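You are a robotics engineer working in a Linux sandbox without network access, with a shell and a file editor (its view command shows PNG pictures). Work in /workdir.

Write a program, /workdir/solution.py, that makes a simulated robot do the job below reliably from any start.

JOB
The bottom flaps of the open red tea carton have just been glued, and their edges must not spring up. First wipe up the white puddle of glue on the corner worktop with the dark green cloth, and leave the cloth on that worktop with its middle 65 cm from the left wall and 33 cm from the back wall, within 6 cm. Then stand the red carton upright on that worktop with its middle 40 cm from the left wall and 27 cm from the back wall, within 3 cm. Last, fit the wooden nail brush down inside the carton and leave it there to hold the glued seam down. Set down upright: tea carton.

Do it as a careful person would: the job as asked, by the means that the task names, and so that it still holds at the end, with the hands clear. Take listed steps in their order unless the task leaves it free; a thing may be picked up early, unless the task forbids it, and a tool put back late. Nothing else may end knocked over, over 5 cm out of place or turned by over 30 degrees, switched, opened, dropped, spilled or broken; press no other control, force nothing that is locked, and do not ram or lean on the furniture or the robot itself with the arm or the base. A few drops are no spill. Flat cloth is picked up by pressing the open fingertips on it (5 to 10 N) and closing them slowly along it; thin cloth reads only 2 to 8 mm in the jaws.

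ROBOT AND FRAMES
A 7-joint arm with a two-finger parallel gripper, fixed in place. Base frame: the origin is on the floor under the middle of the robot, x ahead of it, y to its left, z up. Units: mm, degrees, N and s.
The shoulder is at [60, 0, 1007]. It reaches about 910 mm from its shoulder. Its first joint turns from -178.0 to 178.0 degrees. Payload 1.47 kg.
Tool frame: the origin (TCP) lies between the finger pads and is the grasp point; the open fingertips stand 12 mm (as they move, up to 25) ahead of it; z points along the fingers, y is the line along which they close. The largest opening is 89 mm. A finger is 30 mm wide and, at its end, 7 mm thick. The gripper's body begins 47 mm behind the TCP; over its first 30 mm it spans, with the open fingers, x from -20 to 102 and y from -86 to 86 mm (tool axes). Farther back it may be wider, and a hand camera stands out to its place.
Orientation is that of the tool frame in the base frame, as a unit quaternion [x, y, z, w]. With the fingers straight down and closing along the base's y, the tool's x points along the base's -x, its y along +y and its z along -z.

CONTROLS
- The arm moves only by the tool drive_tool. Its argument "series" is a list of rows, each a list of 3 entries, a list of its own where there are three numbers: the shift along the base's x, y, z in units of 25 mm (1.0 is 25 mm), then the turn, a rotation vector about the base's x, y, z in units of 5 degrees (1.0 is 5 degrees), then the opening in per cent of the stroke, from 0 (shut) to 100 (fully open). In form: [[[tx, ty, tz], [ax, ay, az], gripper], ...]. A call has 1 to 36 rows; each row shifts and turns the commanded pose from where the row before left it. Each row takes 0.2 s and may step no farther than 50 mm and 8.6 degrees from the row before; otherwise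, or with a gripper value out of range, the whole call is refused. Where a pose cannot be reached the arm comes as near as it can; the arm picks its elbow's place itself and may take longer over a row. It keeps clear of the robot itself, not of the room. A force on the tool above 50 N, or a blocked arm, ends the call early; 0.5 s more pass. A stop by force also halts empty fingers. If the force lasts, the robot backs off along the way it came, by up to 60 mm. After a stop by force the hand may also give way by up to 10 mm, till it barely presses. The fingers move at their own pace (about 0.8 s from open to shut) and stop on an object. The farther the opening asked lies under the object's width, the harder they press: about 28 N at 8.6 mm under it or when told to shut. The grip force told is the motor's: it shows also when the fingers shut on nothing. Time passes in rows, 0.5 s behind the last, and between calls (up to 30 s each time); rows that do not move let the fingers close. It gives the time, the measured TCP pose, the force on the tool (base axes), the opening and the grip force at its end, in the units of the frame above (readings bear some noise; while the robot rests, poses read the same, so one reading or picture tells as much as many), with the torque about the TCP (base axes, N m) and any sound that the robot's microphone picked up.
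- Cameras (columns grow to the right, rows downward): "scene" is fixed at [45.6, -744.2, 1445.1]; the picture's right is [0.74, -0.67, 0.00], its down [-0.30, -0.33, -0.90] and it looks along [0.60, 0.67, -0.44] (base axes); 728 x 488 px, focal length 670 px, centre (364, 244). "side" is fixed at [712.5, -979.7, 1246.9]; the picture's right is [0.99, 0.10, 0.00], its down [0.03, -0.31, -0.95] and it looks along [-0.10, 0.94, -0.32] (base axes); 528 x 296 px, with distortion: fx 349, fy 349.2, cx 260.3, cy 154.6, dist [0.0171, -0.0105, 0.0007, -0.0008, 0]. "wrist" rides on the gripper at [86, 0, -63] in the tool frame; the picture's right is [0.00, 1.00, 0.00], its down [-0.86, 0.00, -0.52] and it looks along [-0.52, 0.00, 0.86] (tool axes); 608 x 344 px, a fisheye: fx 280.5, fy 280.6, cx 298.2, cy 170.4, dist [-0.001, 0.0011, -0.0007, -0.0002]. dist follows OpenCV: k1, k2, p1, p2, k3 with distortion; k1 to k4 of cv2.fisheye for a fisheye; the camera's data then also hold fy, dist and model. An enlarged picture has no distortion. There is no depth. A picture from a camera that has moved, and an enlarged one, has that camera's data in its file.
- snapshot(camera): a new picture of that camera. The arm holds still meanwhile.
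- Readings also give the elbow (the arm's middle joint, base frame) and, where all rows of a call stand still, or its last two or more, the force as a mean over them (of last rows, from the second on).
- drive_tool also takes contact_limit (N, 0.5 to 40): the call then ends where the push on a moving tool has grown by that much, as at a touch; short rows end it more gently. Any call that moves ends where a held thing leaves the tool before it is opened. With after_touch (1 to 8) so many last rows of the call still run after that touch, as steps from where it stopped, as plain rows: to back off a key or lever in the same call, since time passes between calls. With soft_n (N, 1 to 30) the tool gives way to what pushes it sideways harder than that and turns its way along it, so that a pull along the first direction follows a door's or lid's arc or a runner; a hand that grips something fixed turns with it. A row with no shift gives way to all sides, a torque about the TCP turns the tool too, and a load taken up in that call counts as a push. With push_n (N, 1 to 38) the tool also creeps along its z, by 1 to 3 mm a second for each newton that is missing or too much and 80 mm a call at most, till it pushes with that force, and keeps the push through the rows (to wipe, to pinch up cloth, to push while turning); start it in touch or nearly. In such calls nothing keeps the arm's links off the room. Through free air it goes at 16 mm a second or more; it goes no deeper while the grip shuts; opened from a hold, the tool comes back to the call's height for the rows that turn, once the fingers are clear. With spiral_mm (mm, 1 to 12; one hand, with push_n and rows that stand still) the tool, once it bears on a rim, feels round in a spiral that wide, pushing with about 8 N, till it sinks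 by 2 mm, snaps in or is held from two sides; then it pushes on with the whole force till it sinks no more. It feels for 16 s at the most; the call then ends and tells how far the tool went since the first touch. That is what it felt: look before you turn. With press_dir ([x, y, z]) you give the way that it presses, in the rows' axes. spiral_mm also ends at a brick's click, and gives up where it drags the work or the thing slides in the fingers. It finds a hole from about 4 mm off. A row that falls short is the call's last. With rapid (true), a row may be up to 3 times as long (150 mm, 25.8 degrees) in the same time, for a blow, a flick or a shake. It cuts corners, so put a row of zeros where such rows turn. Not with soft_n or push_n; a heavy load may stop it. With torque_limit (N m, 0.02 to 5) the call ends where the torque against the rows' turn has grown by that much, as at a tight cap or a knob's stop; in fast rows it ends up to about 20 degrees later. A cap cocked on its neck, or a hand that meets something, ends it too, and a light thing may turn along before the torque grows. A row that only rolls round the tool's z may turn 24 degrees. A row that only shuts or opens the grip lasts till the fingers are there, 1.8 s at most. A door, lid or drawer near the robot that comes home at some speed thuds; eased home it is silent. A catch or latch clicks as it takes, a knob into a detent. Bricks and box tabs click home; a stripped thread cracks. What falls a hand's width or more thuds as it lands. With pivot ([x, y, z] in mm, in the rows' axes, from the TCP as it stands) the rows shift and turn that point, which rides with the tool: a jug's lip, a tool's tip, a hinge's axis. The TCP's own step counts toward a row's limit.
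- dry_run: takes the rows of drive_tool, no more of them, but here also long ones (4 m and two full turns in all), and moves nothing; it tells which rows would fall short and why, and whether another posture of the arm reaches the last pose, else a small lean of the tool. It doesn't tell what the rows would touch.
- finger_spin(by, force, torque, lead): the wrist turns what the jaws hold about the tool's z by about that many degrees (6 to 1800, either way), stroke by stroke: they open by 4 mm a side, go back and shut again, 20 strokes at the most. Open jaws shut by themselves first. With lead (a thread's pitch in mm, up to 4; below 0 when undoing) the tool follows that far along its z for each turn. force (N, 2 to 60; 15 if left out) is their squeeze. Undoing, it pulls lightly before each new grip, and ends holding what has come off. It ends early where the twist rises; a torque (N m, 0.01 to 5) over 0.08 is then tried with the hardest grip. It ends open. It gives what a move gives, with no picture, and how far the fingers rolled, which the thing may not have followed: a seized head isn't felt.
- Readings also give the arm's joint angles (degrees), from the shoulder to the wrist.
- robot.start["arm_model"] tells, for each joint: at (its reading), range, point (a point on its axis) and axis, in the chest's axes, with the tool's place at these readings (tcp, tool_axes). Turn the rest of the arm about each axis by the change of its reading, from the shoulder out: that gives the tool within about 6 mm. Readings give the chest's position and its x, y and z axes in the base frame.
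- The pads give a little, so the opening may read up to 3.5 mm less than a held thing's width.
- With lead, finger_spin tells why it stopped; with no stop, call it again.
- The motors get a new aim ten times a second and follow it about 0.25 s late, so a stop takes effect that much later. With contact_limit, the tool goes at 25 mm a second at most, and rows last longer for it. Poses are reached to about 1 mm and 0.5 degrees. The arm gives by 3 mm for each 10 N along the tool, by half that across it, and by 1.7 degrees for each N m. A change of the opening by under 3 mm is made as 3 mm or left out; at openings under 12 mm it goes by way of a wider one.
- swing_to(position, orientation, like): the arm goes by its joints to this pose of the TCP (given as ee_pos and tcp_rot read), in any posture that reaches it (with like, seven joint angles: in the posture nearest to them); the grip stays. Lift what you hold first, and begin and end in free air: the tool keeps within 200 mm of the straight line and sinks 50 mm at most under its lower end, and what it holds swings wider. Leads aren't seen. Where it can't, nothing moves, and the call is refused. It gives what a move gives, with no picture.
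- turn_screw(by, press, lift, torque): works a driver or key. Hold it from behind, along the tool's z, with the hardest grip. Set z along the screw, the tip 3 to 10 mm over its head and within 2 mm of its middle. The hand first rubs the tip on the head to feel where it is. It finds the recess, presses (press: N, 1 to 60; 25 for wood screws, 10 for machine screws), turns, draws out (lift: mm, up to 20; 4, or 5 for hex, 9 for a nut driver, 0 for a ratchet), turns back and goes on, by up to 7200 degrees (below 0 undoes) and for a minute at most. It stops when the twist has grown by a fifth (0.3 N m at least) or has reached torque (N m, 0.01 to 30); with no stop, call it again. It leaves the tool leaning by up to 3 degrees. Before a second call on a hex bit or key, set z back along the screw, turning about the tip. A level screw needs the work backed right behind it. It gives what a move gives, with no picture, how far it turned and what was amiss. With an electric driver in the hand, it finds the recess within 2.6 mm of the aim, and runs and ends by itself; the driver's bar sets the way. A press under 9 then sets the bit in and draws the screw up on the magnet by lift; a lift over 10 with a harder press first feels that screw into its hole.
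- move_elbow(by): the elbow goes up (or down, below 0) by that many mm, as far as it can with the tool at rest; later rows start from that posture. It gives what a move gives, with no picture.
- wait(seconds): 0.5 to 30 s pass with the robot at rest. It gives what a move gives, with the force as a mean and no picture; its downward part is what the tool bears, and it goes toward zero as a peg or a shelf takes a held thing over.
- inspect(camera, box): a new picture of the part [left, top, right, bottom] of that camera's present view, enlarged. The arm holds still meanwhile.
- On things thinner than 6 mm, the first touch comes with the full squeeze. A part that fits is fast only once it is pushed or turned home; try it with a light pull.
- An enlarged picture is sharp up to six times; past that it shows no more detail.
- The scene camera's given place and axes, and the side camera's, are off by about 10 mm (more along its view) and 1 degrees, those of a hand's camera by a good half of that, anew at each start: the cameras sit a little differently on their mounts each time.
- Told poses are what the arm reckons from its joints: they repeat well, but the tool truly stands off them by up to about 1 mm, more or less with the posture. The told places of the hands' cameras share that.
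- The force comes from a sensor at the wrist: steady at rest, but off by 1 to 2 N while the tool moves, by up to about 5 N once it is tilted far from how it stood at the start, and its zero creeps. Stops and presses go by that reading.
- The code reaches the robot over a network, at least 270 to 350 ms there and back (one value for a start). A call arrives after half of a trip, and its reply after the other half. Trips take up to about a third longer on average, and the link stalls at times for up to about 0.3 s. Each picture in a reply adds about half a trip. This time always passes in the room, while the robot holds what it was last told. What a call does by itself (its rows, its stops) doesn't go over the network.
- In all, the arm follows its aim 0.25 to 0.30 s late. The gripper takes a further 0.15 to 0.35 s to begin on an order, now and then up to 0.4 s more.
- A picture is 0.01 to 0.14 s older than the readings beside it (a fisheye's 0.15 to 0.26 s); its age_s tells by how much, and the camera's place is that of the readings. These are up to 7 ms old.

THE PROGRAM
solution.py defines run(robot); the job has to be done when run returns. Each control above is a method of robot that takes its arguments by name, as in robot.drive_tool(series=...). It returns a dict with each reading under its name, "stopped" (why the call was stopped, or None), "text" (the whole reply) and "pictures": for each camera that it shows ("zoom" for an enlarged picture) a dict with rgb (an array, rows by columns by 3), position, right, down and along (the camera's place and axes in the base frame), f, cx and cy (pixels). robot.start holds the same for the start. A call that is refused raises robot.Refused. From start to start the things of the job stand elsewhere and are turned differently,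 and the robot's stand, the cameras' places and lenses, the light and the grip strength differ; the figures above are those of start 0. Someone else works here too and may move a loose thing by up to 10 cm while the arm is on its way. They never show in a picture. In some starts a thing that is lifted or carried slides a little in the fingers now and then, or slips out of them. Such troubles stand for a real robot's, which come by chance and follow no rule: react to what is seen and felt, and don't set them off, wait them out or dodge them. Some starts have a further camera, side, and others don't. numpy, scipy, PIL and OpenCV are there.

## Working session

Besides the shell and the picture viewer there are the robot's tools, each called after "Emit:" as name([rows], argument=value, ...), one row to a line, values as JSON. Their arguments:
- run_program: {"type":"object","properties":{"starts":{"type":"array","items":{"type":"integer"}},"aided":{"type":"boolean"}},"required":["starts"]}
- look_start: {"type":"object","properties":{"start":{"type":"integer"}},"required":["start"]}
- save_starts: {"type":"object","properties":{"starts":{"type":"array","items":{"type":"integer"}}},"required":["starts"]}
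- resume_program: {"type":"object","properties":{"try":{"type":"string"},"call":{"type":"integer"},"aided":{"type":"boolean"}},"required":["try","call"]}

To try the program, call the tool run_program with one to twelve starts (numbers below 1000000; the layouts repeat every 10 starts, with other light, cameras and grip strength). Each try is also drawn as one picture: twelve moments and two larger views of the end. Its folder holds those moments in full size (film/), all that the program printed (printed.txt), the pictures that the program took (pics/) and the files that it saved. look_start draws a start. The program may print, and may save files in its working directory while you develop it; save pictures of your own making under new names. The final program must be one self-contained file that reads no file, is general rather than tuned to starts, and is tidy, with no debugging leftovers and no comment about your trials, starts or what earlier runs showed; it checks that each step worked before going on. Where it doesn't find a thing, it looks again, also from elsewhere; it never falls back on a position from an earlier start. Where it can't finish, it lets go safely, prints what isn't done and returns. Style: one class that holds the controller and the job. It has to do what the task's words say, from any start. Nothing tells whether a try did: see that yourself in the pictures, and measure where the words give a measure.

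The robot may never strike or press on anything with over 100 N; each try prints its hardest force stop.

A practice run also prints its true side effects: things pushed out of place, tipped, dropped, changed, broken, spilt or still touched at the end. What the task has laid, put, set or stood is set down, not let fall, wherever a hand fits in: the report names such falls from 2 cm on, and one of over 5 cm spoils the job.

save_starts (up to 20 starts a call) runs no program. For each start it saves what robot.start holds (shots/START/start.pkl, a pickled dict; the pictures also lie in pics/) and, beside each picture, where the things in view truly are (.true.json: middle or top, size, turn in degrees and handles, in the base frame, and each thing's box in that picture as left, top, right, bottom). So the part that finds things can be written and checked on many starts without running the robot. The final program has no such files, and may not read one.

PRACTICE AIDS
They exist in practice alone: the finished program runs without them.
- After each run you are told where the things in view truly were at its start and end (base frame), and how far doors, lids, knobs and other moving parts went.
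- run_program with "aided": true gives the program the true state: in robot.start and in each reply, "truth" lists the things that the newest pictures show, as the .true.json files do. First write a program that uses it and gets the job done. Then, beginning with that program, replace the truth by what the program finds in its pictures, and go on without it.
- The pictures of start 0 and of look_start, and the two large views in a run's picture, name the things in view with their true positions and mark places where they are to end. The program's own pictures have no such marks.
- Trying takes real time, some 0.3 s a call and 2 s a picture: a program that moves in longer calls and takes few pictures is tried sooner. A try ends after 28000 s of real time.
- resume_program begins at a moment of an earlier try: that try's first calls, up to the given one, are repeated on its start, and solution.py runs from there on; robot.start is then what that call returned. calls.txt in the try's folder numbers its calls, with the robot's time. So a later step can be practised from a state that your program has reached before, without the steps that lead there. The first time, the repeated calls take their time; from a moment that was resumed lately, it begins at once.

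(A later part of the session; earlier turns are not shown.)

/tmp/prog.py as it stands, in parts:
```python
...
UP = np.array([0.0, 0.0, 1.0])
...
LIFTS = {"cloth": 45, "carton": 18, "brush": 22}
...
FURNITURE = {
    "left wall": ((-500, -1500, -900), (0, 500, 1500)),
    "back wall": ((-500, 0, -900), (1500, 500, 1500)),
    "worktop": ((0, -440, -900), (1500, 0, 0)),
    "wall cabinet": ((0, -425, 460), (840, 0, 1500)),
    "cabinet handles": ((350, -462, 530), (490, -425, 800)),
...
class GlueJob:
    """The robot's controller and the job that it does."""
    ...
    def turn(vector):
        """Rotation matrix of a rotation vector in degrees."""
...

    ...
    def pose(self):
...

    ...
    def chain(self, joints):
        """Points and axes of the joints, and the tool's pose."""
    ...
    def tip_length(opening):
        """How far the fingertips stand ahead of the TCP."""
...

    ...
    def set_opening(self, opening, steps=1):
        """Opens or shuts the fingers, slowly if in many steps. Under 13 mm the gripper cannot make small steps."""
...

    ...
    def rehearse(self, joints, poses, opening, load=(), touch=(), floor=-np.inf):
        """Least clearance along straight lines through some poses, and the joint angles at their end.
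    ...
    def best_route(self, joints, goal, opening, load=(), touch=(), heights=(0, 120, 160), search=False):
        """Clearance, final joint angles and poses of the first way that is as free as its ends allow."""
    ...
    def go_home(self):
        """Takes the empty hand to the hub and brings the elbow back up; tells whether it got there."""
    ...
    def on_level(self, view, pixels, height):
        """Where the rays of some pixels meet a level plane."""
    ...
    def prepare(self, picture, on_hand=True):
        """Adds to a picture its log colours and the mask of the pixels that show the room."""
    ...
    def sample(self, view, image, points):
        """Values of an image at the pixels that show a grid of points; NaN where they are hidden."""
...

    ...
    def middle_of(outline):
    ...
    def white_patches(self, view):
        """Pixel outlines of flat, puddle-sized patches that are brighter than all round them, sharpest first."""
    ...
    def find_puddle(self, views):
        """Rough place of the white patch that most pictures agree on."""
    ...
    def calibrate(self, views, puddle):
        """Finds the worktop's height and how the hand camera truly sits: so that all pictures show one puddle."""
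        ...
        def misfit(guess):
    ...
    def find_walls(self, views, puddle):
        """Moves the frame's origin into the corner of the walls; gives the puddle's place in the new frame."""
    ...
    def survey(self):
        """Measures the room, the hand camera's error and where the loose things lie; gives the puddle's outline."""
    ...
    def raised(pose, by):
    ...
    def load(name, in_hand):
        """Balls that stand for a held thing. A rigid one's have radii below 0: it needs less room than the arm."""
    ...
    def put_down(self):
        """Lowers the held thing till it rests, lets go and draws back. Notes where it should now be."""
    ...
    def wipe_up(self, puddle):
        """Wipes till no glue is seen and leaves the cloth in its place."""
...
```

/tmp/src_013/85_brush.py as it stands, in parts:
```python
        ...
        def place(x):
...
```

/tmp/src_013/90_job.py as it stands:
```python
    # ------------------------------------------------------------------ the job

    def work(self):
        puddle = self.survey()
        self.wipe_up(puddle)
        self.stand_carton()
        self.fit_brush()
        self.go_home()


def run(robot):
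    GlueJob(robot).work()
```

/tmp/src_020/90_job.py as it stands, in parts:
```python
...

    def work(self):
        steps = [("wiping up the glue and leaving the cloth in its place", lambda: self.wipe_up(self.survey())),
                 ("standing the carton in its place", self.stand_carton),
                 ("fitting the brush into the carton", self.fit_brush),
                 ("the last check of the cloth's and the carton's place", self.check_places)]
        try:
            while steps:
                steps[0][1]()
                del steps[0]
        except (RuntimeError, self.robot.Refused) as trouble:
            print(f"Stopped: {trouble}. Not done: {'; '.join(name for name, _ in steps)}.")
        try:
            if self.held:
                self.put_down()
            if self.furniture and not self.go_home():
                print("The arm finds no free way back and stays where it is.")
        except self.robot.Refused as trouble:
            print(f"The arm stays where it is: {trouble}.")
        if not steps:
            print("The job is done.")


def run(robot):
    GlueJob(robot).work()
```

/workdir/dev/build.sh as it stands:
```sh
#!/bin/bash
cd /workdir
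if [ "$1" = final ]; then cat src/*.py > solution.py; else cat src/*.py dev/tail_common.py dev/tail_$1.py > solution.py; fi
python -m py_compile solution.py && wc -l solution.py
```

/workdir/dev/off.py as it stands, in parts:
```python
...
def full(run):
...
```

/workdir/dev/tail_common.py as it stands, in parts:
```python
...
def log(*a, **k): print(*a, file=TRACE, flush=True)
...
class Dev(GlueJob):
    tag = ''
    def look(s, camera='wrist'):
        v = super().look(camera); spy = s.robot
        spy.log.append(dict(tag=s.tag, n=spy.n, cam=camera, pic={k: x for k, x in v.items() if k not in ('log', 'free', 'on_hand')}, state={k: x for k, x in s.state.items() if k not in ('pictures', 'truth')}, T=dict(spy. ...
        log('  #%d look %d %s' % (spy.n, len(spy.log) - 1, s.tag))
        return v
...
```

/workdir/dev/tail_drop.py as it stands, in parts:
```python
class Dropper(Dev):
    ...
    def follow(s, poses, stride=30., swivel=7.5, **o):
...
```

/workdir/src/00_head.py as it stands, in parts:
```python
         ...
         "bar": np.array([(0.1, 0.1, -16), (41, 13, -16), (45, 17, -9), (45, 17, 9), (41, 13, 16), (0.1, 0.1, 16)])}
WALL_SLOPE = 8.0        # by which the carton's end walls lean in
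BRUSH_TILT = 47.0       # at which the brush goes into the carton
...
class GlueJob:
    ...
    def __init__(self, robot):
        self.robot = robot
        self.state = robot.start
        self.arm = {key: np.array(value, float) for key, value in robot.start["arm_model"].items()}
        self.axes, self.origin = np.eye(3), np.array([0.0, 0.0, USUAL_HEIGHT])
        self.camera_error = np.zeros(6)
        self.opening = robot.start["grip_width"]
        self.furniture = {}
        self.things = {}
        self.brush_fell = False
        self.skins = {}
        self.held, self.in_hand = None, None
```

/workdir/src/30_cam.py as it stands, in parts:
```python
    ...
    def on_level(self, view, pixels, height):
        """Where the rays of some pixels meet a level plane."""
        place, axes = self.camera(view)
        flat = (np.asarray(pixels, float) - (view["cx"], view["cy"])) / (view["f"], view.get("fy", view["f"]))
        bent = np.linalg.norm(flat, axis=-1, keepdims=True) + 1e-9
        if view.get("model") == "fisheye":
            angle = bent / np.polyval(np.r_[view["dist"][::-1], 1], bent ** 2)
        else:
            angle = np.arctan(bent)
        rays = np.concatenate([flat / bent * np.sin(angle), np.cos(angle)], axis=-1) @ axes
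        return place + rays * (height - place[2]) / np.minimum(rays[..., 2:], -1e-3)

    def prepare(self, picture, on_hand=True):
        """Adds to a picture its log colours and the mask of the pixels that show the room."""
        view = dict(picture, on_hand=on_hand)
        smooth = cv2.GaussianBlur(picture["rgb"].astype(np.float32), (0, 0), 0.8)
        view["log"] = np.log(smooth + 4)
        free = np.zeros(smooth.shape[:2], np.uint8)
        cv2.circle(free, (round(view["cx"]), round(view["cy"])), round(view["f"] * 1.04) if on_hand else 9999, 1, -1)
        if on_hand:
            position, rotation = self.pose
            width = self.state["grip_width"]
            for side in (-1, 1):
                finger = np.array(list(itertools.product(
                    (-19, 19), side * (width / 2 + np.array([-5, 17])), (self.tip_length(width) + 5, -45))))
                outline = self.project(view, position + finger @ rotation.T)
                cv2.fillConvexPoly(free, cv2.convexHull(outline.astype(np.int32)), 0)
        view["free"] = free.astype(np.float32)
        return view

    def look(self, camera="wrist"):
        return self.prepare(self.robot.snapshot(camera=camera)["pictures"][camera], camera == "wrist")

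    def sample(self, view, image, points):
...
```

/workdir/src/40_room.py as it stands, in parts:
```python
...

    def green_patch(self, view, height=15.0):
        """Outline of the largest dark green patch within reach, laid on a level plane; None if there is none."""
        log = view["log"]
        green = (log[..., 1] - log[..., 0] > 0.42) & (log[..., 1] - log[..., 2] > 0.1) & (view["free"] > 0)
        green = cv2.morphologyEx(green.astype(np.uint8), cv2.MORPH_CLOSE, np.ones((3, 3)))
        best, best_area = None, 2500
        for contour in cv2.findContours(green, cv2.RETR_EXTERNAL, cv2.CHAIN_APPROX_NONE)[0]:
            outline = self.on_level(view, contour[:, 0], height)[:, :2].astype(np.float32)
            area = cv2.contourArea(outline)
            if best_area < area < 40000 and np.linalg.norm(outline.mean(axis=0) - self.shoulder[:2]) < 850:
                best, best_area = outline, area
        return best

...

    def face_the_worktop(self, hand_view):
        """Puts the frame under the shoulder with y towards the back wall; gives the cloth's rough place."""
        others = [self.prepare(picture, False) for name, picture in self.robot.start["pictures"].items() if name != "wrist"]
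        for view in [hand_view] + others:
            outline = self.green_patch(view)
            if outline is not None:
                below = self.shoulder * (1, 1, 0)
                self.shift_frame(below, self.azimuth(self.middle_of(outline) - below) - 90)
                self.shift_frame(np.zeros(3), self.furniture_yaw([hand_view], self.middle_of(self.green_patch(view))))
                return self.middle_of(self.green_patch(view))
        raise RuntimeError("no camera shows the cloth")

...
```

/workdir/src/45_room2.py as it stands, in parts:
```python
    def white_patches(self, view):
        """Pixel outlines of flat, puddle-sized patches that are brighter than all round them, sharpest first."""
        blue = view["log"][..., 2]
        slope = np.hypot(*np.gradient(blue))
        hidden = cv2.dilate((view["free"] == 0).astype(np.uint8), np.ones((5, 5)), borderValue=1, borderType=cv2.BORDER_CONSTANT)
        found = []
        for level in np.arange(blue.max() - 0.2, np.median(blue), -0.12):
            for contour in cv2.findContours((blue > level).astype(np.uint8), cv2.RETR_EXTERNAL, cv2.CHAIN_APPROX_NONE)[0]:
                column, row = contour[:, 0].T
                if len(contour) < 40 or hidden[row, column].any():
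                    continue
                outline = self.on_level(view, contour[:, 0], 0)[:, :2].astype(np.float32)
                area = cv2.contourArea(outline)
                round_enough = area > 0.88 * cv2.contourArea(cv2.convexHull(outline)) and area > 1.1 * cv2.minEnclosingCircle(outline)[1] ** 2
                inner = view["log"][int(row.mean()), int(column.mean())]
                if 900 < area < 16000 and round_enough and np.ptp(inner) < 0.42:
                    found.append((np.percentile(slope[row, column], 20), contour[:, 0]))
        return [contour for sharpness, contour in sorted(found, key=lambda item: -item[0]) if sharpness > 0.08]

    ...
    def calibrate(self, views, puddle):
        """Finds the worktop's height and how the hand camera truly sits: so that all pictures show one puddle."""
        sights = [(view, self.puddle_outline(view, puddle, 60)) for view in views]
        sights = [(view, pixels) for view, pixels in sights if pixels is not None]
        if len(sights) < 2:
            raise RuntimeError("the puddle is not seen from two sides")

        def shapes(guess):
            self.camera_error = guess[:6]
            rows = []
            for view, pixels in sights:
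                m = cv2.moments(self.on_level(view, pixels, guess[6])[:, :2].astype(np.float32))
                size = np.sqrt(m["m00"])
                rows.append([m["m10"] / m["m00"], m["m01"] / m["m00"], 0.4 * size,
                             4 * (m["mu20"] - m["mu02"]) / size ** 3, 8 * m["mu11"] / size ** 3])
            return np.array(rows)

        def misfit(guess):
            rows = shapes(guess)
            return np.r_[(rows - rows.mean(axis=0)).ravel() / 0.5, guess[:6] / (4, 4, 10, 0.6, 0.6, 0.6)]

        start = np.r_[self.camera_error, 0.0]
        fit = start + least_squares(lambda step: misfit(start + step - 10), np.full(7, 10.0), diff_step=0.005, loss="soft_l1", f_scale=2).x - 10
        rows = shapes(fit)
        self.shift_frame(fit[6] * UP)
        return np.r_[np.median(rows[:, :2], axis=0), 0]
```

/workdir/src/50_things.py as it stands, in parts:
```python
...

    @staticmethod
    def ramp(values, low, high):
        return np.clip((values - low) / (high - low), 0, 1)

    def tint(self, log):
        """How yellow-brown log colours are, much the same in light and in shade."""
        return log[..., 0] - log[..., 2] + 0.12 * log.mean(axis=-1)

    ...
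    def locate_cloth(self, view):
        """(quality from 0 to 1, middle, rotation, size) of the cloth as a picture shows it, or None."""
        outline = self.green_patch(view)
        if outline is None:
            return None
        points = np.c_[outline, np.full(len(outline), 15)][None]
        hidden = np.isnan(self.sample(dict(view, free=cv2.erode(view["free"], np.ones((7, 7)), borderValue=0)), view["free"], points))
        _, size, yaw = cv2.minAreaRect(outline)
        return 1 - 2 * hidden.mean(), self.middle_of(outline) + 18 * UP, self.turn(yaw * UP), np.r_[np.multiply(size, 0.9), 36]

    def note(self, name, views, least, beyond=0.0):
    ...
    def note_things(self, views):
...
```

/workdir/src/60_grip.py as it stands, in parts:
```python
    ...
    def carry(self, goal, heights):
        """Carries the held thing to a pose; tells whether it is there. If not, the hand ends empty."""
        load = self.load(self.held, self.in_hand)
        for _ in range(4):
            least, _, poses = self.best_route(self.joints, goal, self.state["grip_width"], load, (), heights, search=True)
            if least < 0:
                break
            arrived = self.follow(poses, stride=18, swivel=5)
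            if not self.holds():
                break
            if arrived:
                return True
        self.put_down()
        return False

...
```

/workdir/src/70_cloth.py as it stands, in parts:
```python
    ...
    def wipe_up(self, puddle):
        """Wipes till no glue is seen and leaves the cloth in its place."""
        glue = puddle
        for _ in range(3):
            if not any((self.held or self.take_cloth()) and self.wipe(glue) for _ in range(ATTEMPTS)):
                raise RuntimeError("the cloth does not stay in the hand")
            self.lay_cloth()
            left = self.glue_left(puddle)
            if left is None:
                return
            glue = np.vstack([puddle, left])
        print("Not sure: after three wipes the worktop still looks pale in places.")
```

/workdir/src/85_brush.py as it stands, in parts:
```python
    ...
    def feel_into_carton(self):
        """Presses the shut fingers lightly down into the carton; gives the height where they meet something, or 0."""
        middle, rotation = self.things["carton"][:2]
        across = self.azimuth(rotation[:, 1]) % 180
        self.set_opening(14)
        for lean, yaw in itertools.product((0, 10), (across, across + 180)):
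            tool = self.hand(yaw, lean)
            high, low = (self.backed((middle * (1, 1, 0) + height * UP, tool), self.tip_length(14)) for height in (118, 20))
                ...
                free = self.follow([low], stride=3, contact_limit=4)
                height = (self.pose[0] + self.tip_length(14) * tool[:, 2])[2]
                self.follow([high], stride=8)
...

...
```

```bash
cd /workdir && awk 'length>120 {print FILENAME":"FNR": "$0}' src/*.py; python - <<'E'
import pickle,numpy as np
for i in list(range(10))+[13,17]:
    s=pickle.load(open(f'/workdir/shots/{i}/start.pkl','rb')); print(i,s['ee_pos'],s['tcp_rot'],s['joint angles'],list(s['pictures']))
E
ls shots | tr '\n' ' '; python -m pyflakes --version; python -m pycodestyle --version
```

```text
src/10_geom.py:64:         return np.array(points), np.array(axes), (rotation @ self.arm["tcp"] + shift, rotation @ self.arm["tool_axes"].T)
src/30_cam.py:18:         return local[..., :2] * (bent / radius)[..., None] * (view["f"], view.get("fy", view["f"])) + (view["cx"], view["cy"])
src/40_room.py:41:         others = [self.prepare(picture, False) for name, picture in self.robot.start["pictures"].items() if name != "wrist"]
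src/45_room2.py:5:         hidden = cv2.dilate((view["free"] == 0).astype(np.uint8), np.ones((5, 5)), borderValue=1, borderType=cv2.BORDER_CONSTANT)
src/45_room2.py:8:             for contour in cv2.findContours((blue > level).astype(np.uint8), cv2.RETR_EXTERNAL, cv2.CHAIN_APPROX_NONE)[0]:
src/45_room2.py:14:                 round_enough = area > 0.88 * cv2.contourArea(cv2.convexHull(outline)) and area > 1.1 * cv2.minEnclosingCircle(outline)[1] ** 2
src/45_room2.py:30:                 steps = np.diff(cv2.remap(np.exp(view["log"][..., 2]), rays, None, cv2.INTER_LINEAR), axis=1) ** 2 + 1e-6
src/45_room2.py:36:         places = [[self.middle_of(self.on_level(view, contour, 0)[:, :2]) for contour in self.white_patches(view)[:8]] for view in views]
src/45_room2.py:39:             votes = sum(max([np.exp(-np.linalg.norm(other - place) / 80) for other in seen], default=0) for seen in places)
src/45_room2.py:66:         fit = start + least_squares(lambda step: misfit(start + step - 10), np.full(7, 10.0), diff_step=0.005, loss="soft_l1", f_scale=2).x - 10
src/47_room3.py:44:         self.furniture = {name: (np.add(low, high) / 2, np.eye(3), np.subtract(high, low)) for name, (low, high) in FURNITURE.items()}
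src/50_things.py:25:             image = self.ramp(above, 0.13, 0.29) * self.ramp(hue, 0.38, 0.48) * self.ramp(hue, 1.2, 1.0) * self.ramp(red / blue, 4, 3)
src/50_things.py:42:                     normals.append(np.cross((1 - t) * (b - a) + t * (c - d), (1 - s) * (d - a) + s * (c - b)) / np.prod(counts))
src/50_things.py:72:         """Tunes the numbers of a placing, place(numbers) -> (middle, rotation), to pictures; gives score and numbers."""
src/50_things.py:160:         hidden = np.isnan(self.sample(dict(view, free=cv2.erode(view["free"], np.ones((7, 7)), borderValue=0)), view["free"], points))
src/50_things.py:162:         return 1 - 2 * hidden.mean(), self.middle_of(outline) + 18 * UP, self.turn(yaw * UP), np.r_[np.multiply(size, 0.9), 36]
src/60_grip.py:59:             taking, joints = self.rehearse(joints, [plan["grip"], self.raised(plan["grip"], LIFTS[name])], opening, (), (name,))
src/60_grip.py:118:             least, _, poses = self.best_route(self.joints, goal, self.state["grip_width"], load, (), heights, search=True)
src/85_brush.py:57:                 yield dict(plan, over=self.raised(down, LIFTS["brush"]), heights=(0, 90, 135), down=[down], onto="worktop")
src/85_brush.py:94:             high, low = (self.backed((middle * (1, 1, 0) + height * UP, tool), self.tip_length(14)) for height in (118, 20))
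0 [381.5, -222.6, 1207.8] [0.0, 1.0, 0.0, 0.0] [-40.0, -10.7, 4.4, 88.1, 0.9, 102.5, 144.6] ['scene', 'wrist', 'side']
1 [311.2, 238.1, 1179.7] [0.0, 1.0, 0.0, 0.0] [43.4, -21.2, 0.1, 102.7, 0.0, 98.5, -136.6] ['scene', 'wrist', 'side']
2 [118.8, 373.3, 1171.2] [-0.001, 1.0, 0.0, 0.0] [80.0, -16.0, 0.9, 99.7, 0.2, 96.3, -99.2] ['scene', 'wrist', 'side']
3 [234.9, 217.9, 1173.8] [-0.001, 1.0, 0.0, 0.0] [50.6, -33.6, 0.4, 112.7, 0.2, 100.9, -129.1] ['scene', 'wrist', 'side']
4 [112.3, 366.3, 1174.9] [0.0, 1.0, 0.0, 0.0] [81.2, -17.1, 0.5, 100.0, 0.1, 97.1, -98.3] ['scene', 'wrist', 'side']
5 [223.9, -229.2, 1229.7] [0.0, 1.0, 0.001, 0.0] [-51.5, -28.1, -1.7, 98.8, -0.8, 109.4, 126.7] ['scene', 'wrist', 'side']
6 [251.9, 198.0, 1199.3] [0.0, 1.0, 0.0, 0.0] [45.2, -32.1, 0.4, 107.2, 0.2, 104.9, -134.4] ['scene', 'wrist', 'side']
7 [392.9, 83.1, 1213.9] [0.0, 1.0, 0.0, 0.0] [92.3, -36.3, -44.4, 92.7, -26.7, 112.6, -136.9] ['scene', 'wrist', 'side']
8 [306.0, 95.8, 1163.0] [-0.001, 1.0, 0.0, 0.001] [65.0, -43.1, -23.1, 116.1, -16.1, 104.0, -136.4] ['scene', 'wrist', 'side']
9 [279.0, 335.3, 1235.9] [0.001, 1.0, 0.0, 0.002] [57.3, -5.9, -0.3, 78.1, -0.2, 107.8, -123.0] ['scene', 'wrist', 'side']
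13 [102.2, 378.0, 1155.3] [0.0, 1.0, 0.0, 0.0] [83.0, -16.5, 0.5, 102.8, 0.2, 93.6, -96.6] ['scene', 'wrist', 'side']
17 [296.5, 122.2, 1228.2] [-0.001, 1.0, 0.0, 0.0] [63.4, -34.2, -19.0, 100.5, -11.3, 111.8, -136.7] ['scene', 'wrist', 'side']
0 1 10 11 12 13 14 15 16 17 18 19 2 3 4 5 6 7 8 9 
python3.13: No module named pyflakes
python3.13: No module named pycodestyle
```

```bash
cd /workdir && python - <<'E'
def sub(f,a,b):
    f='src/'+f+'.py' if '/' not in f else f
    s=open(f).read(); assert s.count(a)==1,(f,a,s.count(a)); open(f,'w').write(s.replace(a,b))
sub('10_geom',"""        return np.array(points), np.array(axes), (rotation @ self.arm["tcp"] + shift, rotation @ self.arm["tool_axes"].T)
""","""        tool = rotation @ self.arm["tcp"] + shift, rotation @ self.arm["tool_axes"].T
        return np.array(points), np.array(axes), tool
""")
sub('30_cam',"""        return local[..., :2] * (bent / radius)[..., None] * (view["f"], view.get("fy", view["f"])) + (view["cx"], view["cy"])
""","""        return local[..., :2] * (bent / radius)[..., None] * view["focal"] + view["centre"]
""")
sub('30_cam',"""(np.asarray(pixels, float) - (view["cx"], view["cy"])) / (view["f"], view.get("fy", view["f"]))""","""(np.asarray(pixels, float) - view["centre"]) / view["focal"]""")
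sub('30_cam',"""        view = dict(picture, on_hand=on_hand)
""","""        view = dict(picture, on_hand=on_hand, centre=(picture["cx"], picture["cy"]),
                    focal=(picture["f"], picture.get("fy", picture["f"])))
""")
sub('30_cam',"""    def look(self, camera="wrist"):
        return self.prepare(self.robot.snapshot(camera=camera)["pictures"][camera], camera == "wrist")
""","""    def look(self):
        return self.prepare(self.robot.snapshot(camera="wrist")["pictures"]["wrist"])
""")
sub('dev/tail_common.py',"""    def look(s, camera='wrist'):
        v = super().look(camera); spy""","""    def look(s, camera='wrist'):
        v = super().look(); spy""")
sub('40_room',"""    def face_the_worktop(self, hand_view):
        \"\"\"Puts the frame under the shoulder with y towards the back wall; gives the cloth's rough place.\"\"\"
        others = [self.prepare(picture, False) for name, picture in self.robot.start["pictures"].items() if name != "wrist"]
        for view in [hand_view] + others:
""","""    def other_glances(self):
        \"\"\"More pictures from the start pose: those of the fixed cameras, then new ones with the hand turned.\"\"\"
        for name, picture in self.robot.start["pictures"].items():
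            if name != "wrist":
                yield self.prepare(picture, on_hand=False)
        (position, rotation), unwinding = self.pose, np.sign(self.joints[6])
        for angle in (45, 85):
            self.follow([(position, self.turn(unwinding * angle * UP) @ rotation)])
            yield self.look()

    def face_the_worktop(self, hand_view):
        \"\"\"Puts the frame under the shoulder with y towards the back wall; gives the cloth's rough place.\"\"\"
        for view in itertools.chain([hand_view], self.other_glances()):
""")
sub('45_room2',"""        hidden = cv2.dilate((view["free"] == 0).astype(np.uint8), np.ones((5, 5)), borderValue=1, borderType=cv2.BORDER_CONSTANT)
""","""        hidden = ndimage.binary_dilation(view["free"] == 0, np.ones((5, 5)), border_value=1)
""")
sub('45_room2',"""            for contour in cv2.findContours((blue > level).astype(np.uint8), cv2.RETR_EXTERNAL, cv2.CHAIN_APPROX_NONE)[0]:
                column, row = contour[:, 0].T
""","""            for contour in self.contours(blue > level):
                column, row = contour.T
""")
sub('45_room2',"""                outline = self.on_level(view, contour[:, 0], 0)[:, :2].astype(np.float32)
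                area = cv2.contourArea(outline)
                round_enough = area > 0.88 * cv2.contourArea(cv2.convexHull(outline)) and area > 1.1 * cv2.minEnclosingCircle(outline)[1] ** 2
""","""                outline = self.on_level(view, contour, 0)[:, :2].astype(np.float32)
                area, hull_area = cv2.contourArea(outline), cv2.contourArea(cv2.convexHull(outline))
                round_enough = area > max(0.88 * hull_area, 1.1 * cv2.minEnclosingCircle(outline)[1] ** 2)
""")
sub('45_room2',"found.append((np.percentile(slope[row, column], 20), contour[:, 0]))","found.append((np.percentile(slope[row, column], 20), contour))")
sub('40_room',"""        green = cv2.morphologyEx(green.astype(np.uint8), cv2.MORPH_CLOSE, np.ones((3, 3)))
        best, best_area = None, 2500
        for contour in cv2.findContours(green, cv2.RETR_EXTERNAL, cv2.CHAIN_APPROX_NONE)[0]:
            outline = self.on_level(view, contour[:, 0], height)[:, :2].astype(np.float32)
""","""        best, best_area = None, 2500
        for contour in self.contours(cv2.morphologyEx(green.astype(np.uint8), cv2.MORPH_CLOSE, np.ones((3, 3)))):
            outline = self.on_level(view, contour, CLOTH_EDGE)[:, :2].astype(np.float32)
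""")
sub('40_room',"def green_patch(self, view, height=15.0):","def green_patch(self, view):")
sub('40_room',"""    def green_patch(self""","""    @staticmethod
    def contours(mask):
        \"\"\"Pixel outlines of the patches in a mask.\"\"\"
        found = cv2.findContours(mask.astype(np.uint8), cv2.RETR_EXTERNAL, cv2.CHAIN_APPROX_NONE)[0]
        return [contour[:, 0] for contour in found]

    def green_patch(self""")
sub('00_head',"WALL_SLOPE = 8.0 ","CLOTH_EDGE = 15.0       # height at which the crumpled cloth shows its outline\nWALL_SLOPE = 8.0 ")
sub('45_room2',"""                steps = np.diff(cv2.remap(np.exp(view["log"][..., 2]), rays, None, cv2.INTER_LINEAR), axis=1) ** 2 + 1e-6
""","""                blue = cv2.remap(np.exp(view["log"][..., 2]), rays, None, cv2.INTER_LINEAR)
                steps = np.diff(blue, axis=1) ** 2 + 1e-6
""")
sub('45_room2',"""        places = [[self.middle_of(self.on_level(view, contour, 0)[:, :2]) for contour in self.white_patches(view)[:8]] for view in views]
""","""        places = [[self.middle_of(self.on_level(view, contour, 0)[:, :2]) for contour in self.white_patches(view)[:8]]
                  for view in views]
""")
sub('45_room2',"""            votes = sum(max([np.exp(-np.linalg.norm(other - place) / 80) for other in seen], default=0) for seen in places)
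""","""            votes = sum(np.exp(-np.linalg.norm(seen - place, axis=1).min() / 80) for seen in places if seen)
""")
sub('45_room2',"""        start = np.r_[self.camera_error, 0.0]
        fit = start + least_squares(lambda step: misfit(start + step - 10), np.full(7, 10.0), diff_step=0.005, loss="soft_l1", f_scale=2).x - 10
""","""        # The solver's trial steps are relative, so its numbers are kept well away from zero.
        offset = np.r_[self.camera_error, 0.0] - 10
        fit = offset + least_squares(lambda numbers: misfit(offset + numbers), np.full(7, 10.0),
                                     diff_step=0.005, loss="soft_l1", f_scale=2).x
""")
sub('47_room3',"""        self.furniture = {name: (np.add(low, high) / 2, np.eye(3), np.subtract(high, low)) for name, (low, high) in FURNITURE.items()}
""","""        self.furniture = {name: (np.add(low, high) / 2, np.eye(3), np.subtract(high, low))
                          for name, (low, high) in FURNITURE.items()}
""")
sub('50_things',"""            image = self.ramp(above, 0.13, 0.29) * self.ramp(hue, 0.38, 0.48) * self.ramp(hue, 1.2, 1.0) * self.ramp(red / blue, 4, 3)
""","""            woody = self.ramp(hue, 0.38, 0.48) * self.ramp(hue, 1.2, 1.0) * self.ramp(red / blue, 4, 3)
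            image = self.ramp(above, 0.13, 0.29) * woody
""")
sub('50_things',"""                    normals.append(np.cross((1 - t) * (b - a) + t * (c - d), (1 - s) * (d - a) + s * (c - b)) / np.prod(counts))
""","""                    along, upwards = (1 - t) * (b - a) + t * (c - d), (1 - s) * (d - a) + s * (c - b)
                    normals.append(np.cross(along, upwards) / np.prod(counts))
""")
sub('50_things',"Tunes the numbers of a placing, place(numbers) -> (middle, rotation), to pictures; gives score and numbers.","Tunes the numbers of place(numbers) -> (middle, rotation) to some pictures; gives score and numbers.")
sub('50_things',"""        points = np.c_[outline, np.full(len(outline), 15)][None]
        hidden = np.isnan(self.sample(dict(view, free=cv2.erode(view["free"], np.ones((7, 7)), borderValue=0)), view["free"], points))
        _, size, yaw = cv2.minAreaRect(outline)
        return 1 - 2 * hidden.mean(), self.middle_of(outline) + 18 * UP, self.turn(yaw * UP), np.r_[np.multiply(size, 0.9), 36]
""","""        well_inside = dict(view, free=cv2.erode(view["free"], np.ones((7, 7)), borderValue=0))
        points = np.c_[outline, np.full(len(outline), CLOTH_EDGE)][None]
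        quality = 1 - 2 * np.isnan(self.sample(well_inside, view["free"], points)).mean()
        _, size, yaw = cv2.minAreaRect(outline)
        return quality, self.middle_of(outline) + 18 * UP, self.turn(yaw * UP), np.r_[np.multiply(size, 0.9), 36]
""")
sub('60_grip',"""            taking, joints = self.rehearse(joints, [plan["grip"], self.raised(plan["grip"], LIFTS[name])], opening, (), (name,))
""","""            lifted = self.raised(plan["grip"], LIFTS[name])
            taking, joints = self.rehearse(joints, [plan["grip"], lifted], opening, (), (name,))
""")
sub('60_grip',"""        load = self.load(self.held, self.in_hand)
        for _ in range(4):
            least, _, poses = self.best_route(self.joints, goal, self.state["grip_width"], load, (), heights, search=True)
""","""        load, width = self.load(self.held, self.in_hand), self.state["grip_width"]
        for _ in range(4):
            least, _, poses = self.best_route(self.joints, goal, width, load, (), heights, search=True)
""")
sub('85_brush',"""                yield dict(plan, over=self.raised(down, LIFTS["brush"]), heights=(0, 90, 135), down=[down], onto="worktop")
""","""                over = self.raised(down, LIFTS["brush"])
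                yield dict(plan, over=over, heights=(0, 90, 135), down=[down], onto="worktop")
""")
sub('85_brush',"""        self.set_opening(14)
        for lean""","""        self.set_opening(14)
        tip = self.tip_length(14)
        for lean""")
sub('85_brush',"tool), self.tip_length(14)) for height","tool), tip) for height")
sub('85_brush',"self.pose[0] + self.tip_length(14) * tool","self.pose[0] + tip * tool")
sub('70_cloth',"""        print("Not sure: after three wipes the worktop still looks pale in places.")
""","""        self.undone.append("wiping off the last pale patches, which three wipes have left")
""")
sub('00_head',"        self.held, self.in_hand = None, None\n","        self.held, self.in_hand = None, None\n        self.undone = []\n")
s=open('src/90_job.py').read(); a=s.index('    def work(self):'); b=s.index('\n\ndef run(')
s=s[:a]+'''    def stand_clear(self):
        """Sets down what the hand may still hold and takes it away from the worktop."""
        try:
            if self.held:
                self.put_down()
            if self.furniture and not self.go_home():
                print("The arm finds no free way back and stays where it is.")
        except self.robot.Refused as trouble:
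            print(f"The arm stays where it is: {trouble}.")

    def work(self):
        """Does the steps in their order. Whatever happens, it ends with an empty hand and tells what is not done."""
        steps = {"wiping up the glue and leaving the cloth in its place": lambda: self.wipe_up(self.survey()),
                 "standing the carton in its place": self.stand_carton,
                 "fitting the brush into the carton": self.fit_brush,
                 "the last check of the cloth's and the carton's place": self.check_places}
        self.undone = list(steps)
        try:
            for name, step in steps.items():
                step()
                self.undone.remove(name)
        except Exception as trouble:
            print(f"Stopped: {trouble}.")
        self.stand_clear()
        print(f"Not done: {'; '.join(self.undone)}." if self.undone else "The job is done.")
'''+s[b:]
open('src/90_job.py','w').write(s)
E
awk 'length>120 {print FILENAME":"FNR": "$0}' src/*.py; dev/build.sh final; cat dev/py; ls dev
```

```text
1400 solution.py
#!/bin/bash
PYTHONPATH=/workdir/dev:$PYTHONPATH exec python "$@"
base.py
build.sh
cam.py
faults.sh
feas.py
feas0.py
feas2.py
iktest.py
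mont.py
off.py
overlay.py
py
room.py
showlog.py
sl.py
tail_common.py
tail_drop.py
tail_full.py
tail_gather.py
tr.sh
```

```bash
cd /workdir && cat > /tmp/same.py <<'E'
import sys,glob,pickle,types,numpy as np
def load(d):
    M=types.ModuleType('M'); exec(compile(''.join(open(f).read() for f in sorted(glob.glob(d+'/*.py'))),'p','exec'),M.__dict__); return M
for run in ['016_start20','016_start23','016_start25','016_start28']:
    D=pickle.load(open(f'/workdir/runs/{run}/log.pkl','rb')); out=[]
    for d in ('/tmp/src_020','/workdir/src'):
        M=load(d); j=M.GlueJob(types.SimpleNamespace(start=D['start']))
        V=[j.prepare(D['start']['pictures']['wrist'])]; c=j.face_the_worktop(V[0])
        for l in D['log'][:9]:
            j.state=l['state']; V.append(j.prepare(l['pic']))
        p=j.find_puddle(V[:5]); p2=j.find_walls(V[:5],j.calibrate(V[:5],p)); p3=j.find_walls(V,j.calibrate(V,p2)); j.note_things(V[:5])
        out.append(np.r_[c,p,p2,p3,j.origin,j.camera_error,np.concatenate([j.things[n][0] for n in sorted(j.things)])])
    print(run,len(out[0]),np.abs(out[0]-out[1]).max())
E
OMP_NUM_THREADS=1 python /tmp/same.py
```

```text
016_start20 30 1.7763568394002505e-15
016_start23 30 1.7763568394002505e-15
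016_start25 30 1.7763568394002505e-15
016_start28 30 0.0
```

Emit:
run_program(starts=[30,31,32,33,34,35,36,37,38,39])

```text
start 30: the program ran to its end; ended at 262 s after 92 calls; force stops 0; side effects: none; picture: runs/023_start30/film.png
truly, at the start (base frame, mm): dark green cloth middle [552.0, 113.0, 863.0], its own corners [[598.0, 173.0, 855.0], [588.0, 162.0, 861.0], [612.0, 145.0, 855.0], [555.0, 180.0, 864.0]], 29% lying open; corner worktop top [675.0, -35.0, 850.0], turned -90.0 degrees; tea box middle [735.0, 176.0, 889.0], turned -90.0 degrees; nail brush middle [583.0, 296.0, 867.0], turned 21.0 degrees
truly, at the end (base frame, mm): dark green cloth middle [577.0, -256.0, 870.0], its own corners [[629.0, -240.0, 853.0], [611.0, -209.0, 857.0], [634.0, -222.0, 865.0], [584.0, -231.0, 853.0]], 21% lying open; corner worktop top [675.0, -35.0, 850.0], turned -90.0 degrees; tea box middle [636.0, -5.0, 889.0], turned -90.0 degrees; nail brush middle [637.0, -21.0, 870.0], turned 90.0 degrees; right black switch middle [889.0, 13.0, 999.0], turned to -6.0 degrees (shut -6.0, open 6.0); left black switch middle [889.0, 37.0, 999.0], turned to -6.0 degrees (shut -6.0, open 6.0); baking paper box middle [820.0, 150.0, 874.0], turned -90.0 degrees
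truly, parts that move: right black switch turns from -6 (shut) to 6 (open) degrees: -6 at the start, -6 to -6 on the way, -6 at the end; left black switch turns from -6 (shut) to 6 (open) degrees: -6 at the start, -6 to -6 on the way, -6 at the end; night light switch turns from -8 (shut) to 8 (open) degrees: -8 at the start, -8 to -8 on the way, -8 at the end
The job is done.

start 31: the program ran to its end; ended at 271 s after 94 calls; force stops 0; side effects: none; picture: runs/023_start31/film.png
truly, at the start (base frame, mm): dark green cloth middle [311.0, 470.0, 863.0], its own corners [[300.0, 545.0, 855.0], [301.0, 531.0, 861.0], [330.0, 536.0, 855.0], [265.0, 520.0, 864.0]], 29% lying open; corner worktop top [502.0, 453.0, 850.0], turned -45.0 degrees; tea box middle [410.0, 536.0, 889.0], turned -45.0 degrees; nail brush middle [179.0, 630.0, 867.0], turned -99.0 degrees; mug middle [422.0, 442.0, 1379.0], turned -165.0 degrees; spray bottle trigger middle [665.0, -269.0, 1075.0], turned to -0.0 degrees (shut 0.0, open 20.0)
truly, at the end (base frame, mm): dark green cloth middle [592.0, 220.0, 870.0], its own corners [[654.0, 268.0, 871.0], [638.0, 262.0, 890.0], [646.0, 249.0, 862.0], [615.0, 285.0, 866.0]], 21% lying open; corner worktop top [502.0, 453.0, 850.0], turned -45.0 degrees; tea box middle [451.0, 446.0, 889.0], turned -44.0 degrees; nail brush middle [464.0, 436.0, 870.0], turned -44.0 degrees; mug middle [422.0, 442.0, 1379.0], turned -165.0 degrees; right black switch middle [619.0, 638.0, 999.0], turned to -6.0 degrees (shut -6.0, open 6.0); left black switch middle [602.0, 655.0, 999.0], turned to -6.0 degrees (shut -6.0, open 6.0); baking paper box middle [486.0, 674.0, 874.0], turned -45.0 degrees
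truly, parts that move: spray bottle trigger turns from 0 (shut) to 20 (open) degrees: -0 at the start, -0 to -0 on the way, -0 at the end; right black switch turns from -6 (shut) to 6 (open) degrees: -6 at the start, -6 to -6 on the way, -6 at the end; left black switch turns from -6 (shut) to 6 (open) degrees: -6 at the start, -6 to -6 on the way, -6 at the end; night light switch turns from -8 (shut) to 8 (open) degrees: -8 at the start, -8 to -8 on the way, -8 at the end
The job is done.

start 32: the program ran to its end; ended at 255 s after 90 calls; force stops 0; side effects: none; picture: runs/023_start32/film.png
truly, at the start (base frame, mm): dark green cloth middle [311.0, 400.0, 863.0], its own corners [[300.0, 474.0, 855.0], [301.0, 460.0, 861.0], [330.0, 465.0, 855.0], [265.0, 449.0, 864.0]], 29% lying open; corner worktop top [502.0, 382.0, 850.0], turned -45.0 degrees; tea box middle [311.0, 624.0, 889.0], turned -45.0 degrees; nail brush middle [208.0, 496.0, 867.0], turned 141.0 degrees
truly, at the end (base frame, mm): dark green cloth middle [589.0, 156.0, 869.0], its own corners [[612.0, 202.0, 853.0], [580.0, 213.0, 854.0], [606.0, 220.0, 865.0], [541.0, 189.0, 854.0]], 22% lying open; corner worktop top [502.0, 382.0, 850.0], turned -45.0 degrees; tea box middle [450.0, 376.0, 889.0], turned -44.0 degrees; nail brush middle [465.0, 365.0, 870.0], turned 135.0 degrees; right black switch middle [619.0, 567.0, 999.0], turned to -6.0 degrees (shut -6.0, open 6.0); left black switch middle [602.0, 584.0, 999.0], turned to -6.0 degrees (shut -6.0, open 6.0); baking paper box middle [468.0, 621.0, 874.0], turned -45.0 degrees
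truly, parts that move: right black switch turns from -6 (shut) to 6 (open) degrees: -6 at the start, -6 to -6 on the way, -6 at the end; left black switch turns from -6 (shut) to 6 (open) degrees: -6 at the start, -6 to -6 on the way, -6 at the end; night light switch turns from -8 (shut) to 8 (open) degrees: -8 at the start, -8 to -8 on the way, -8 at the end
The job is done.

start 33: the program ran to its end; ended at 261 s after 92 calls; force stops 0; side effects: none; picture: runs/023_start33/film.png
truly, at the start (base frame, mm): dark green cloth middle [275.0, 435.0, 863.0], its own corners [[265.0, 510.0, 855.0], [265.0, 495.0, 861.0], [295.0, 501.0, 855.0], [230.0, 485.0, 864.0]], 29% lying open; corner worktop top [467.0, 417.0, 850.0], turned -45.0 degrees; tea box middle [384.0, 591.0, 889.0], turned -45.0 degrees; nail brush middle [241.0, 735.0, 867.0], turned -31.0 degrees
truly, at the end (base frame, mm): dark green cloth middle [557.0, 190.0, 871.0], its own corners [[578.0, 238.0, 853.0], [551.0, 247.0, 863.0], [577.0, 253.0, 874.0], [521.0, 225.0, 853.0]], 21% lying open; corner worktop top [467.0, 417.0, 850.0], turned -45.0 degrees; tea box middle [413.0, 412.0, 889.0], turned -44.0 degrees; nail brush middle [418.0, 397.0, 870.0], turned -48.0 degrees; right black switch middle [584.0, 603.0, 999.0], turned to -6.0 degrees (shut -6.0, open 6.0); left black switch middle [567.0, 620.0, 999.0], turned to -6.0 degrees (shut -6.0, open 6.0); baking paper box middle [454.0, 634.0, 874.0], turned -45.0 degrees
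truly, parts that move: right black switch turns from -6 (shut) to 6 (open) degrees: -6 at the start, -6 to -6 on the way, -6 at the end; left black switch turns from -6 (shut) to 6 (open) degrees: -6 at the start, -6 to -6 on the way, -6 at the end; night light switch turns from -8 (shut) to 8 (open) degrees: -8 at the start, -8 to -8 on the way, -8 at the end
The job is done.

start 34: the program ran to its end; ended at 1116 s after 224 calls; force stops 0; side effects: none; picture: runs/023_start34/film.png
truly, at the start (base frame, mm): dark green cloth middle [205.0, 506.0, 863.0], its own corners [[194.0, 580.0, 855.0], [195.0, 566.0, 861.0], [224.0, 571.0, 855.0], [159.0, 555.0, 864.0]], 29% lying open; corner worktop top [396.0, 488.0, 850.0], turned -45.0 degrees; tea box middle [115.0, 706.0, 889.0], turned -45.0 degrees; nail brush middle [63.0, 610.0, 867.0], turned -10.0 degrees
truly, at the end (base frame, mm): dark green cloth middle [481.0, 264.0, 869.0], its own corners [[508.0, 304.0, 853.0], [469.0, 323.0, 853.0], [496.0, 328.0, 858.0], [470.0, 288.0, 853.0]], 22% lying open; corner worktop top [396.0, 488.0, 850.0], turned -45.0 degrees; tea box middle [346.0, 483.0, 889.0], turned -45.0 degrees; nail brush middle [353.0, 484.0, 870.0], turned -41.0 degrees; bottle top middle [693.0, 85.0, 857.0], turned -45.0 degrees; night light switch middle [757.0, 382.0, 996.0], turned to -8.0 degrees (shut -8.0, open 8.0); night light middle [777.0, 402.0, 1020.0], turned -45.0 degrees; right black switch middle [513.0, 673.0, 999.0], turned to -6.0 degrees (shut -6.0, open 6.0); left black switch middle [496.0, 690.0, 999.0], turned to -6.0 degrees (shut -6.0, open 6.0)
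truly, parts that move: night light switch turns from -8 (shut) to 8 (open) degrees: -8 at the start, -8 to -8 on the way, -8 at the end; right black switch turns from -6 (shut) to 6 (open) degrees: -6 at the start, -6 to -6 on the way, -6 at the end; left black switch turns from -6 (shut) to 6 (open) degrees: -6 at the start, -6 to -6 on the way, -6 at the end
Stopped: the carton is not to be found.
The arm finds no free way back and stays where it is.
Not done: fitting the brush into the carton; the last check of the cloth's and the carton's place.

start 35: the program ran to its end; ended at 266 s after 95 calls; force stops 0; side effects: none; picture: runs/023_start35/film.png
truly, at the start (base frame, mm): dark green cloth middle [435.0, -275.0, 863.0], its own corners [[510.0, -265.0, 855.0], [495.0, -266.0, 861.0], [501.0, -295.0, 855.0], [485.0, -230.0, 864.0]], 29% lying open; corner worktop top [417.0, -467.0, 850.0], turned -135.0 degrees; tea box middle [673.0, -293.0, 889.0], turned -135.0 degrees; nail brush middle [562.0, -211.0, 867.0], turned 23.0 degrees
truly, at the end (base frame, mm): dark green cloth middle [190.0, -555.0, 870.0], its own corners [[236.0, -577.0, 853.0], [248.0, -547.0, 858.0], [254.0, -572.0, 868.0], [224.0, -513.0, 855.0]], 22% lying open; corner worktop top [417.0, -467.0, 850.0], turned -135.0 degrees; tea box middle [409.0, -415.0, 889.0], turned -135.0 degrees; nail brush middle [398.0, -430.0, 870.0], turned 46.0 degrees; baking paper box middle [658.0, -431.0, 874.0], turned -135.0 degrees; left black switch middle [620.0, -567.0, 999.0], turned to -6.0 degrees (shut -6.0, open 6.0); right black switch middle [603.0, -584.0, 999.0], turned to -6.0 degrees (shut -6.0, open 6.0)
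truly, parts that move: left black switch turns from -6 (shut) to 6 (open) degrees: -6 at the start, -6 to -6 on the way, -6 at the end; right black switch turns from -6 (shut) to 6 (open) degrees: -6 at the start, -6 to -6 on the way, -6 at the end; night light switch turns from -8 (shut) to 8 (open) degrees: -8 at the start, -8 to -8 on the way, -8 at the end
The job is done.

start 36: the program ran to its end; ended at 265 s after 91 calls; force stops 0; side effects: none; picture: runs/023_start36/film.png
truly, at the start (base frame, mm): dark green cloth middle [204.0, 506.0, 863.0], its own corners [[194.0, 580.0, 855.0], [195.0, 566.0, 861.0], [224.0, 571.0, 855.0], [159.0, 555.0, 864.0]], 29% lying open; corner worktop top [396.0, 488.0, 850.0], turned -45.0 degrees; tea box middle [213.0, 808.0, 889.0], turned -45.0 degrees; nail brush middle [282.0, 620.0, 867.0], turned -44.0 degrees
truly, at the end (base frame, mm): dark green cloth middle [485.0, 262.0, 870.0], its own corners [[508.0, 310.0, 853.0], [477.0, 319.0, 857.0], [501.0, 326.0, 868.0], [441.0, 296.0, 854.0]], 22% lying open; corner worktop top [396.0, 488.0, 850.0], turned -45.0 degrees; tea box middle [348.0, 478.0, 889.0], turned -44.0 degrees; nail brush middle [361.0, 467.0, 870.0], turned -44.0 degrees; right black switch middle [513.0, 673.0, 999.0], turned to -6.0 degrees (shut -6.0, open 6.0); night light switch middle [757.0, 382.0, 996.0], turned to -8.0 degrees (shut -8.0, open 8.0); left black switch middle [496.0, 690.0, 999.0], turned to -6.0 degrees (shut -6.0, open 6.0); night light middle [777.0, 402.0, 1020.0], turned -45.0 degrees; bottle top middle [693.0, 85.0, 857.0], turned -45.0 degrees
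truly, parts that move: right black switch turns from -6 (shut) to 6 (open) degrees: -6 at the start, -6 to -6 on the way, -6 at the end; night light switch turns from -8 (shut) to 8 (open) degrees: -8 at the start, -8 to -8 on the way, -8 at the end; left black switch turns from -6 (shut) to 6 (open) degrees: -6 at the start, -6 to -6 on the way, -6 at the end
The job is done.

start 37: the program ran to its end; ended at 288 s after 104 calls; force stops 0; side effects: none; picture: runs/023_start37/film.png
truly, at the start (base frame, mm): dark green cloth middle [275.0, 506.0, 863.0], its own corners [[265.0, 581.0, 855.0], [265.0, 566.0, 861.0], [295.0, 571.0, 855.0], [230.0, 555.0, 864.0]], 29% lying open; corner worktop top [466.0, 488.0, 850.0], turned -45.0 degrees; tea box middle [436.0, 634.0, 889.0], turned -45.0 degrees; nail brush middle [169.0, 610.0, 867.0], turned -3.0 degrees
truly, at the end (base frame, mm): dark green cloth middle [556.0, 260.0, 870.0], its own corners [[578.0, 311.0, 853.0], [549.0, 315.0, 859.0], [573.0, 323.0, 870.0], [511.0, 296.0, 854.0]], 22% lying open; corner worktop top [466.0, 488.0, 850.0], turned -45.0 degrees; tea box middle [416.0, 482.0, 889.0], turned -45.0 degrees; nail brush middle [430.0, 471.0, 870.0], turned -45.0 degrees; right black switch middle [584.0, 673.0, 999.0], turned to -6.0 degrees (shut -6.0, open 6.0); left black switch middle [567.0, 690.0, 999.0], turned to -6.0 degrees (shut -6.0, open 6.0); night light switch middle [827.0, 382.0, 996.0], turned to -8.0 degrees (shut -8.0, open 8.0)
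truly, parts that move: right black switch turns from -6 (shut) to 6 (open) degrees: -6 at the start, -6 to -6 on the way, -6 at the end; left black switch turns from -6 (shut) to 6 (open) degrees: -6 at the start, -6 to -6 on the way, -6 at the end; night light switch turns from -8 (shut) to 8 (open) degrees: -8 at the start, -8 to -8 on the way, -8 at the end
The job is done.

start 38: the program ran to its end; ended at 323 s after 110 calls; force stops 0; side effects: none; picture: runs/023_start38/film.png
truly, at the start (base frame, mm): dark green cloth middle [275.0, 506.0, 863.0], its own corners [[265.0, 581.0, 855.0], [265.0, 566.0, 861.0], [295.0, 571.0, 855.0], [230.0, 555.0, 864.0]], 29% lying open; corner worktop top [466.0, 488.0, 850.0], turned -45.0 degrees; tea box middle [238.0, 722.0, 889.0], turned -45.0 degrees; nail brush middle [179.0, 635.0, 867.0], turned -169.0 degrees; spray bottle trigger middle [630.0, -234.0, 1075.0], turned to -0.0 degrees (shut 0.0, open 20.0)
truly, at the end (base frame, mm): dark green cloth middle [555.0, 259.0, 871.0], its own corners [[576.0, 305.0, 853.0], [545.0, 317.0, 861.0], [571.0, 323.0, 869.0], [513.0, 295.0, 855.0]], 22% lying open; corner worktop top [466.0, 488.0, 850.0], turned -45.0 degrees; tea box middle [414.0, 480.0, 889.0], turned -45.0 degrees; nail brush middle [429.0, 469.0, 870.0], turned -46.0 degrees; right black switch middle [584.0, 673.0, 999.0], turned to -6.0 degrees (shut -6.0, open 6.0); left black switch middle [567.0, 690.0, 999.0], turned to -6.0 degrees (shut -6.0, open 6.0); baking paper box middle [431.0, 728.0, 874.0], turned -45.0 degrees; night light switch middle [827.0, 382.0, 996.0], turned to -8.0 degrees (shut -8.0, open 8.0)
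truly, parts that move: spray bottle trigger turns from 0 (shut) to 20 (open) degrees: -0 at the start, -0 to -0 on the way, -0 at the end; right black switch turns from -6 (shut) to 6 (open) degrees: -6 at the start, -6 to -6 on the way, -6 at the end; left black switch turns from -6 (shut) to 6 (open) degrees: -6 at the start, -6 to -6 on the way, -6 at the end; night light switch turns from -8 (shut) to 8 (open) degrees: -8 at the start, -8 to -8 on the way, -8 at the end
The job is done.

start 39: the program ran to its end; ended at 410 s after 134 calls; force stops 0; side effects: none; picture: runs/023_start39/film.png
truly, at the start (base frame, mm): dark green cloth middle [452.0, 163.0, 863.0], its own corners [[498.0, 223.0, 855.0], [488.0, 212.0, 861.0], [512.0, 195.0, 855.0], [455.0, 230.0, 864.0]], 29% lying open; corner worktop top [575.0, 15.0, 850.0], turned -90.0 degrees; tea box middle [613.0, 236.0, 889.0], turned -90.0 degrees; nail brush middle [481.0, 369.0, 867.0], turned 114.0 degrees
truly, at the end (base frame, mm): dark green cloth middle [478.0, -209.0, 870.0], its own corners [[527.0, -191.0, 853.0], [514.0, -167.0, 861.0], [537.0, -178.0, 873.0], [477.0, -158.0, 853.0]], 22% lying open; corner worktop top [575.0, 15.0, 850.0], turned -90.0 degrees; tea box middle [533.0, 44.0, 889.0], turned -89.0 degrees; nail brush middle [536.0, 25.0, 870.0], turned 91.0 degrees; right black switch middle [789.0, 63.0, 999.0], turned to -6.0 degrees (shut -6.0, open 6.0); left black switch middle [789.0, 87.0, 999.0], turned to -6.0 degrees (shut -6.0, open 6.0); baking paper box middle [720.0, 194.0, 874.0], turned -90.0 degrees
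truly, parts that move: right black switch turns from -6 (shut) to 6 (open) degrees: -6 at the start, -6 to -6 on the way, -6 at the end; left black switch turns from -6 (shut) to 6 (open) degrees: -6 at the start, -6 to -6 on the way, -6 at the end; night light switch turns from -8 (shut) to 8 (open) degrees: -8 at the start, -8 to -8 on the way, -8 at the end
The job is done.
```

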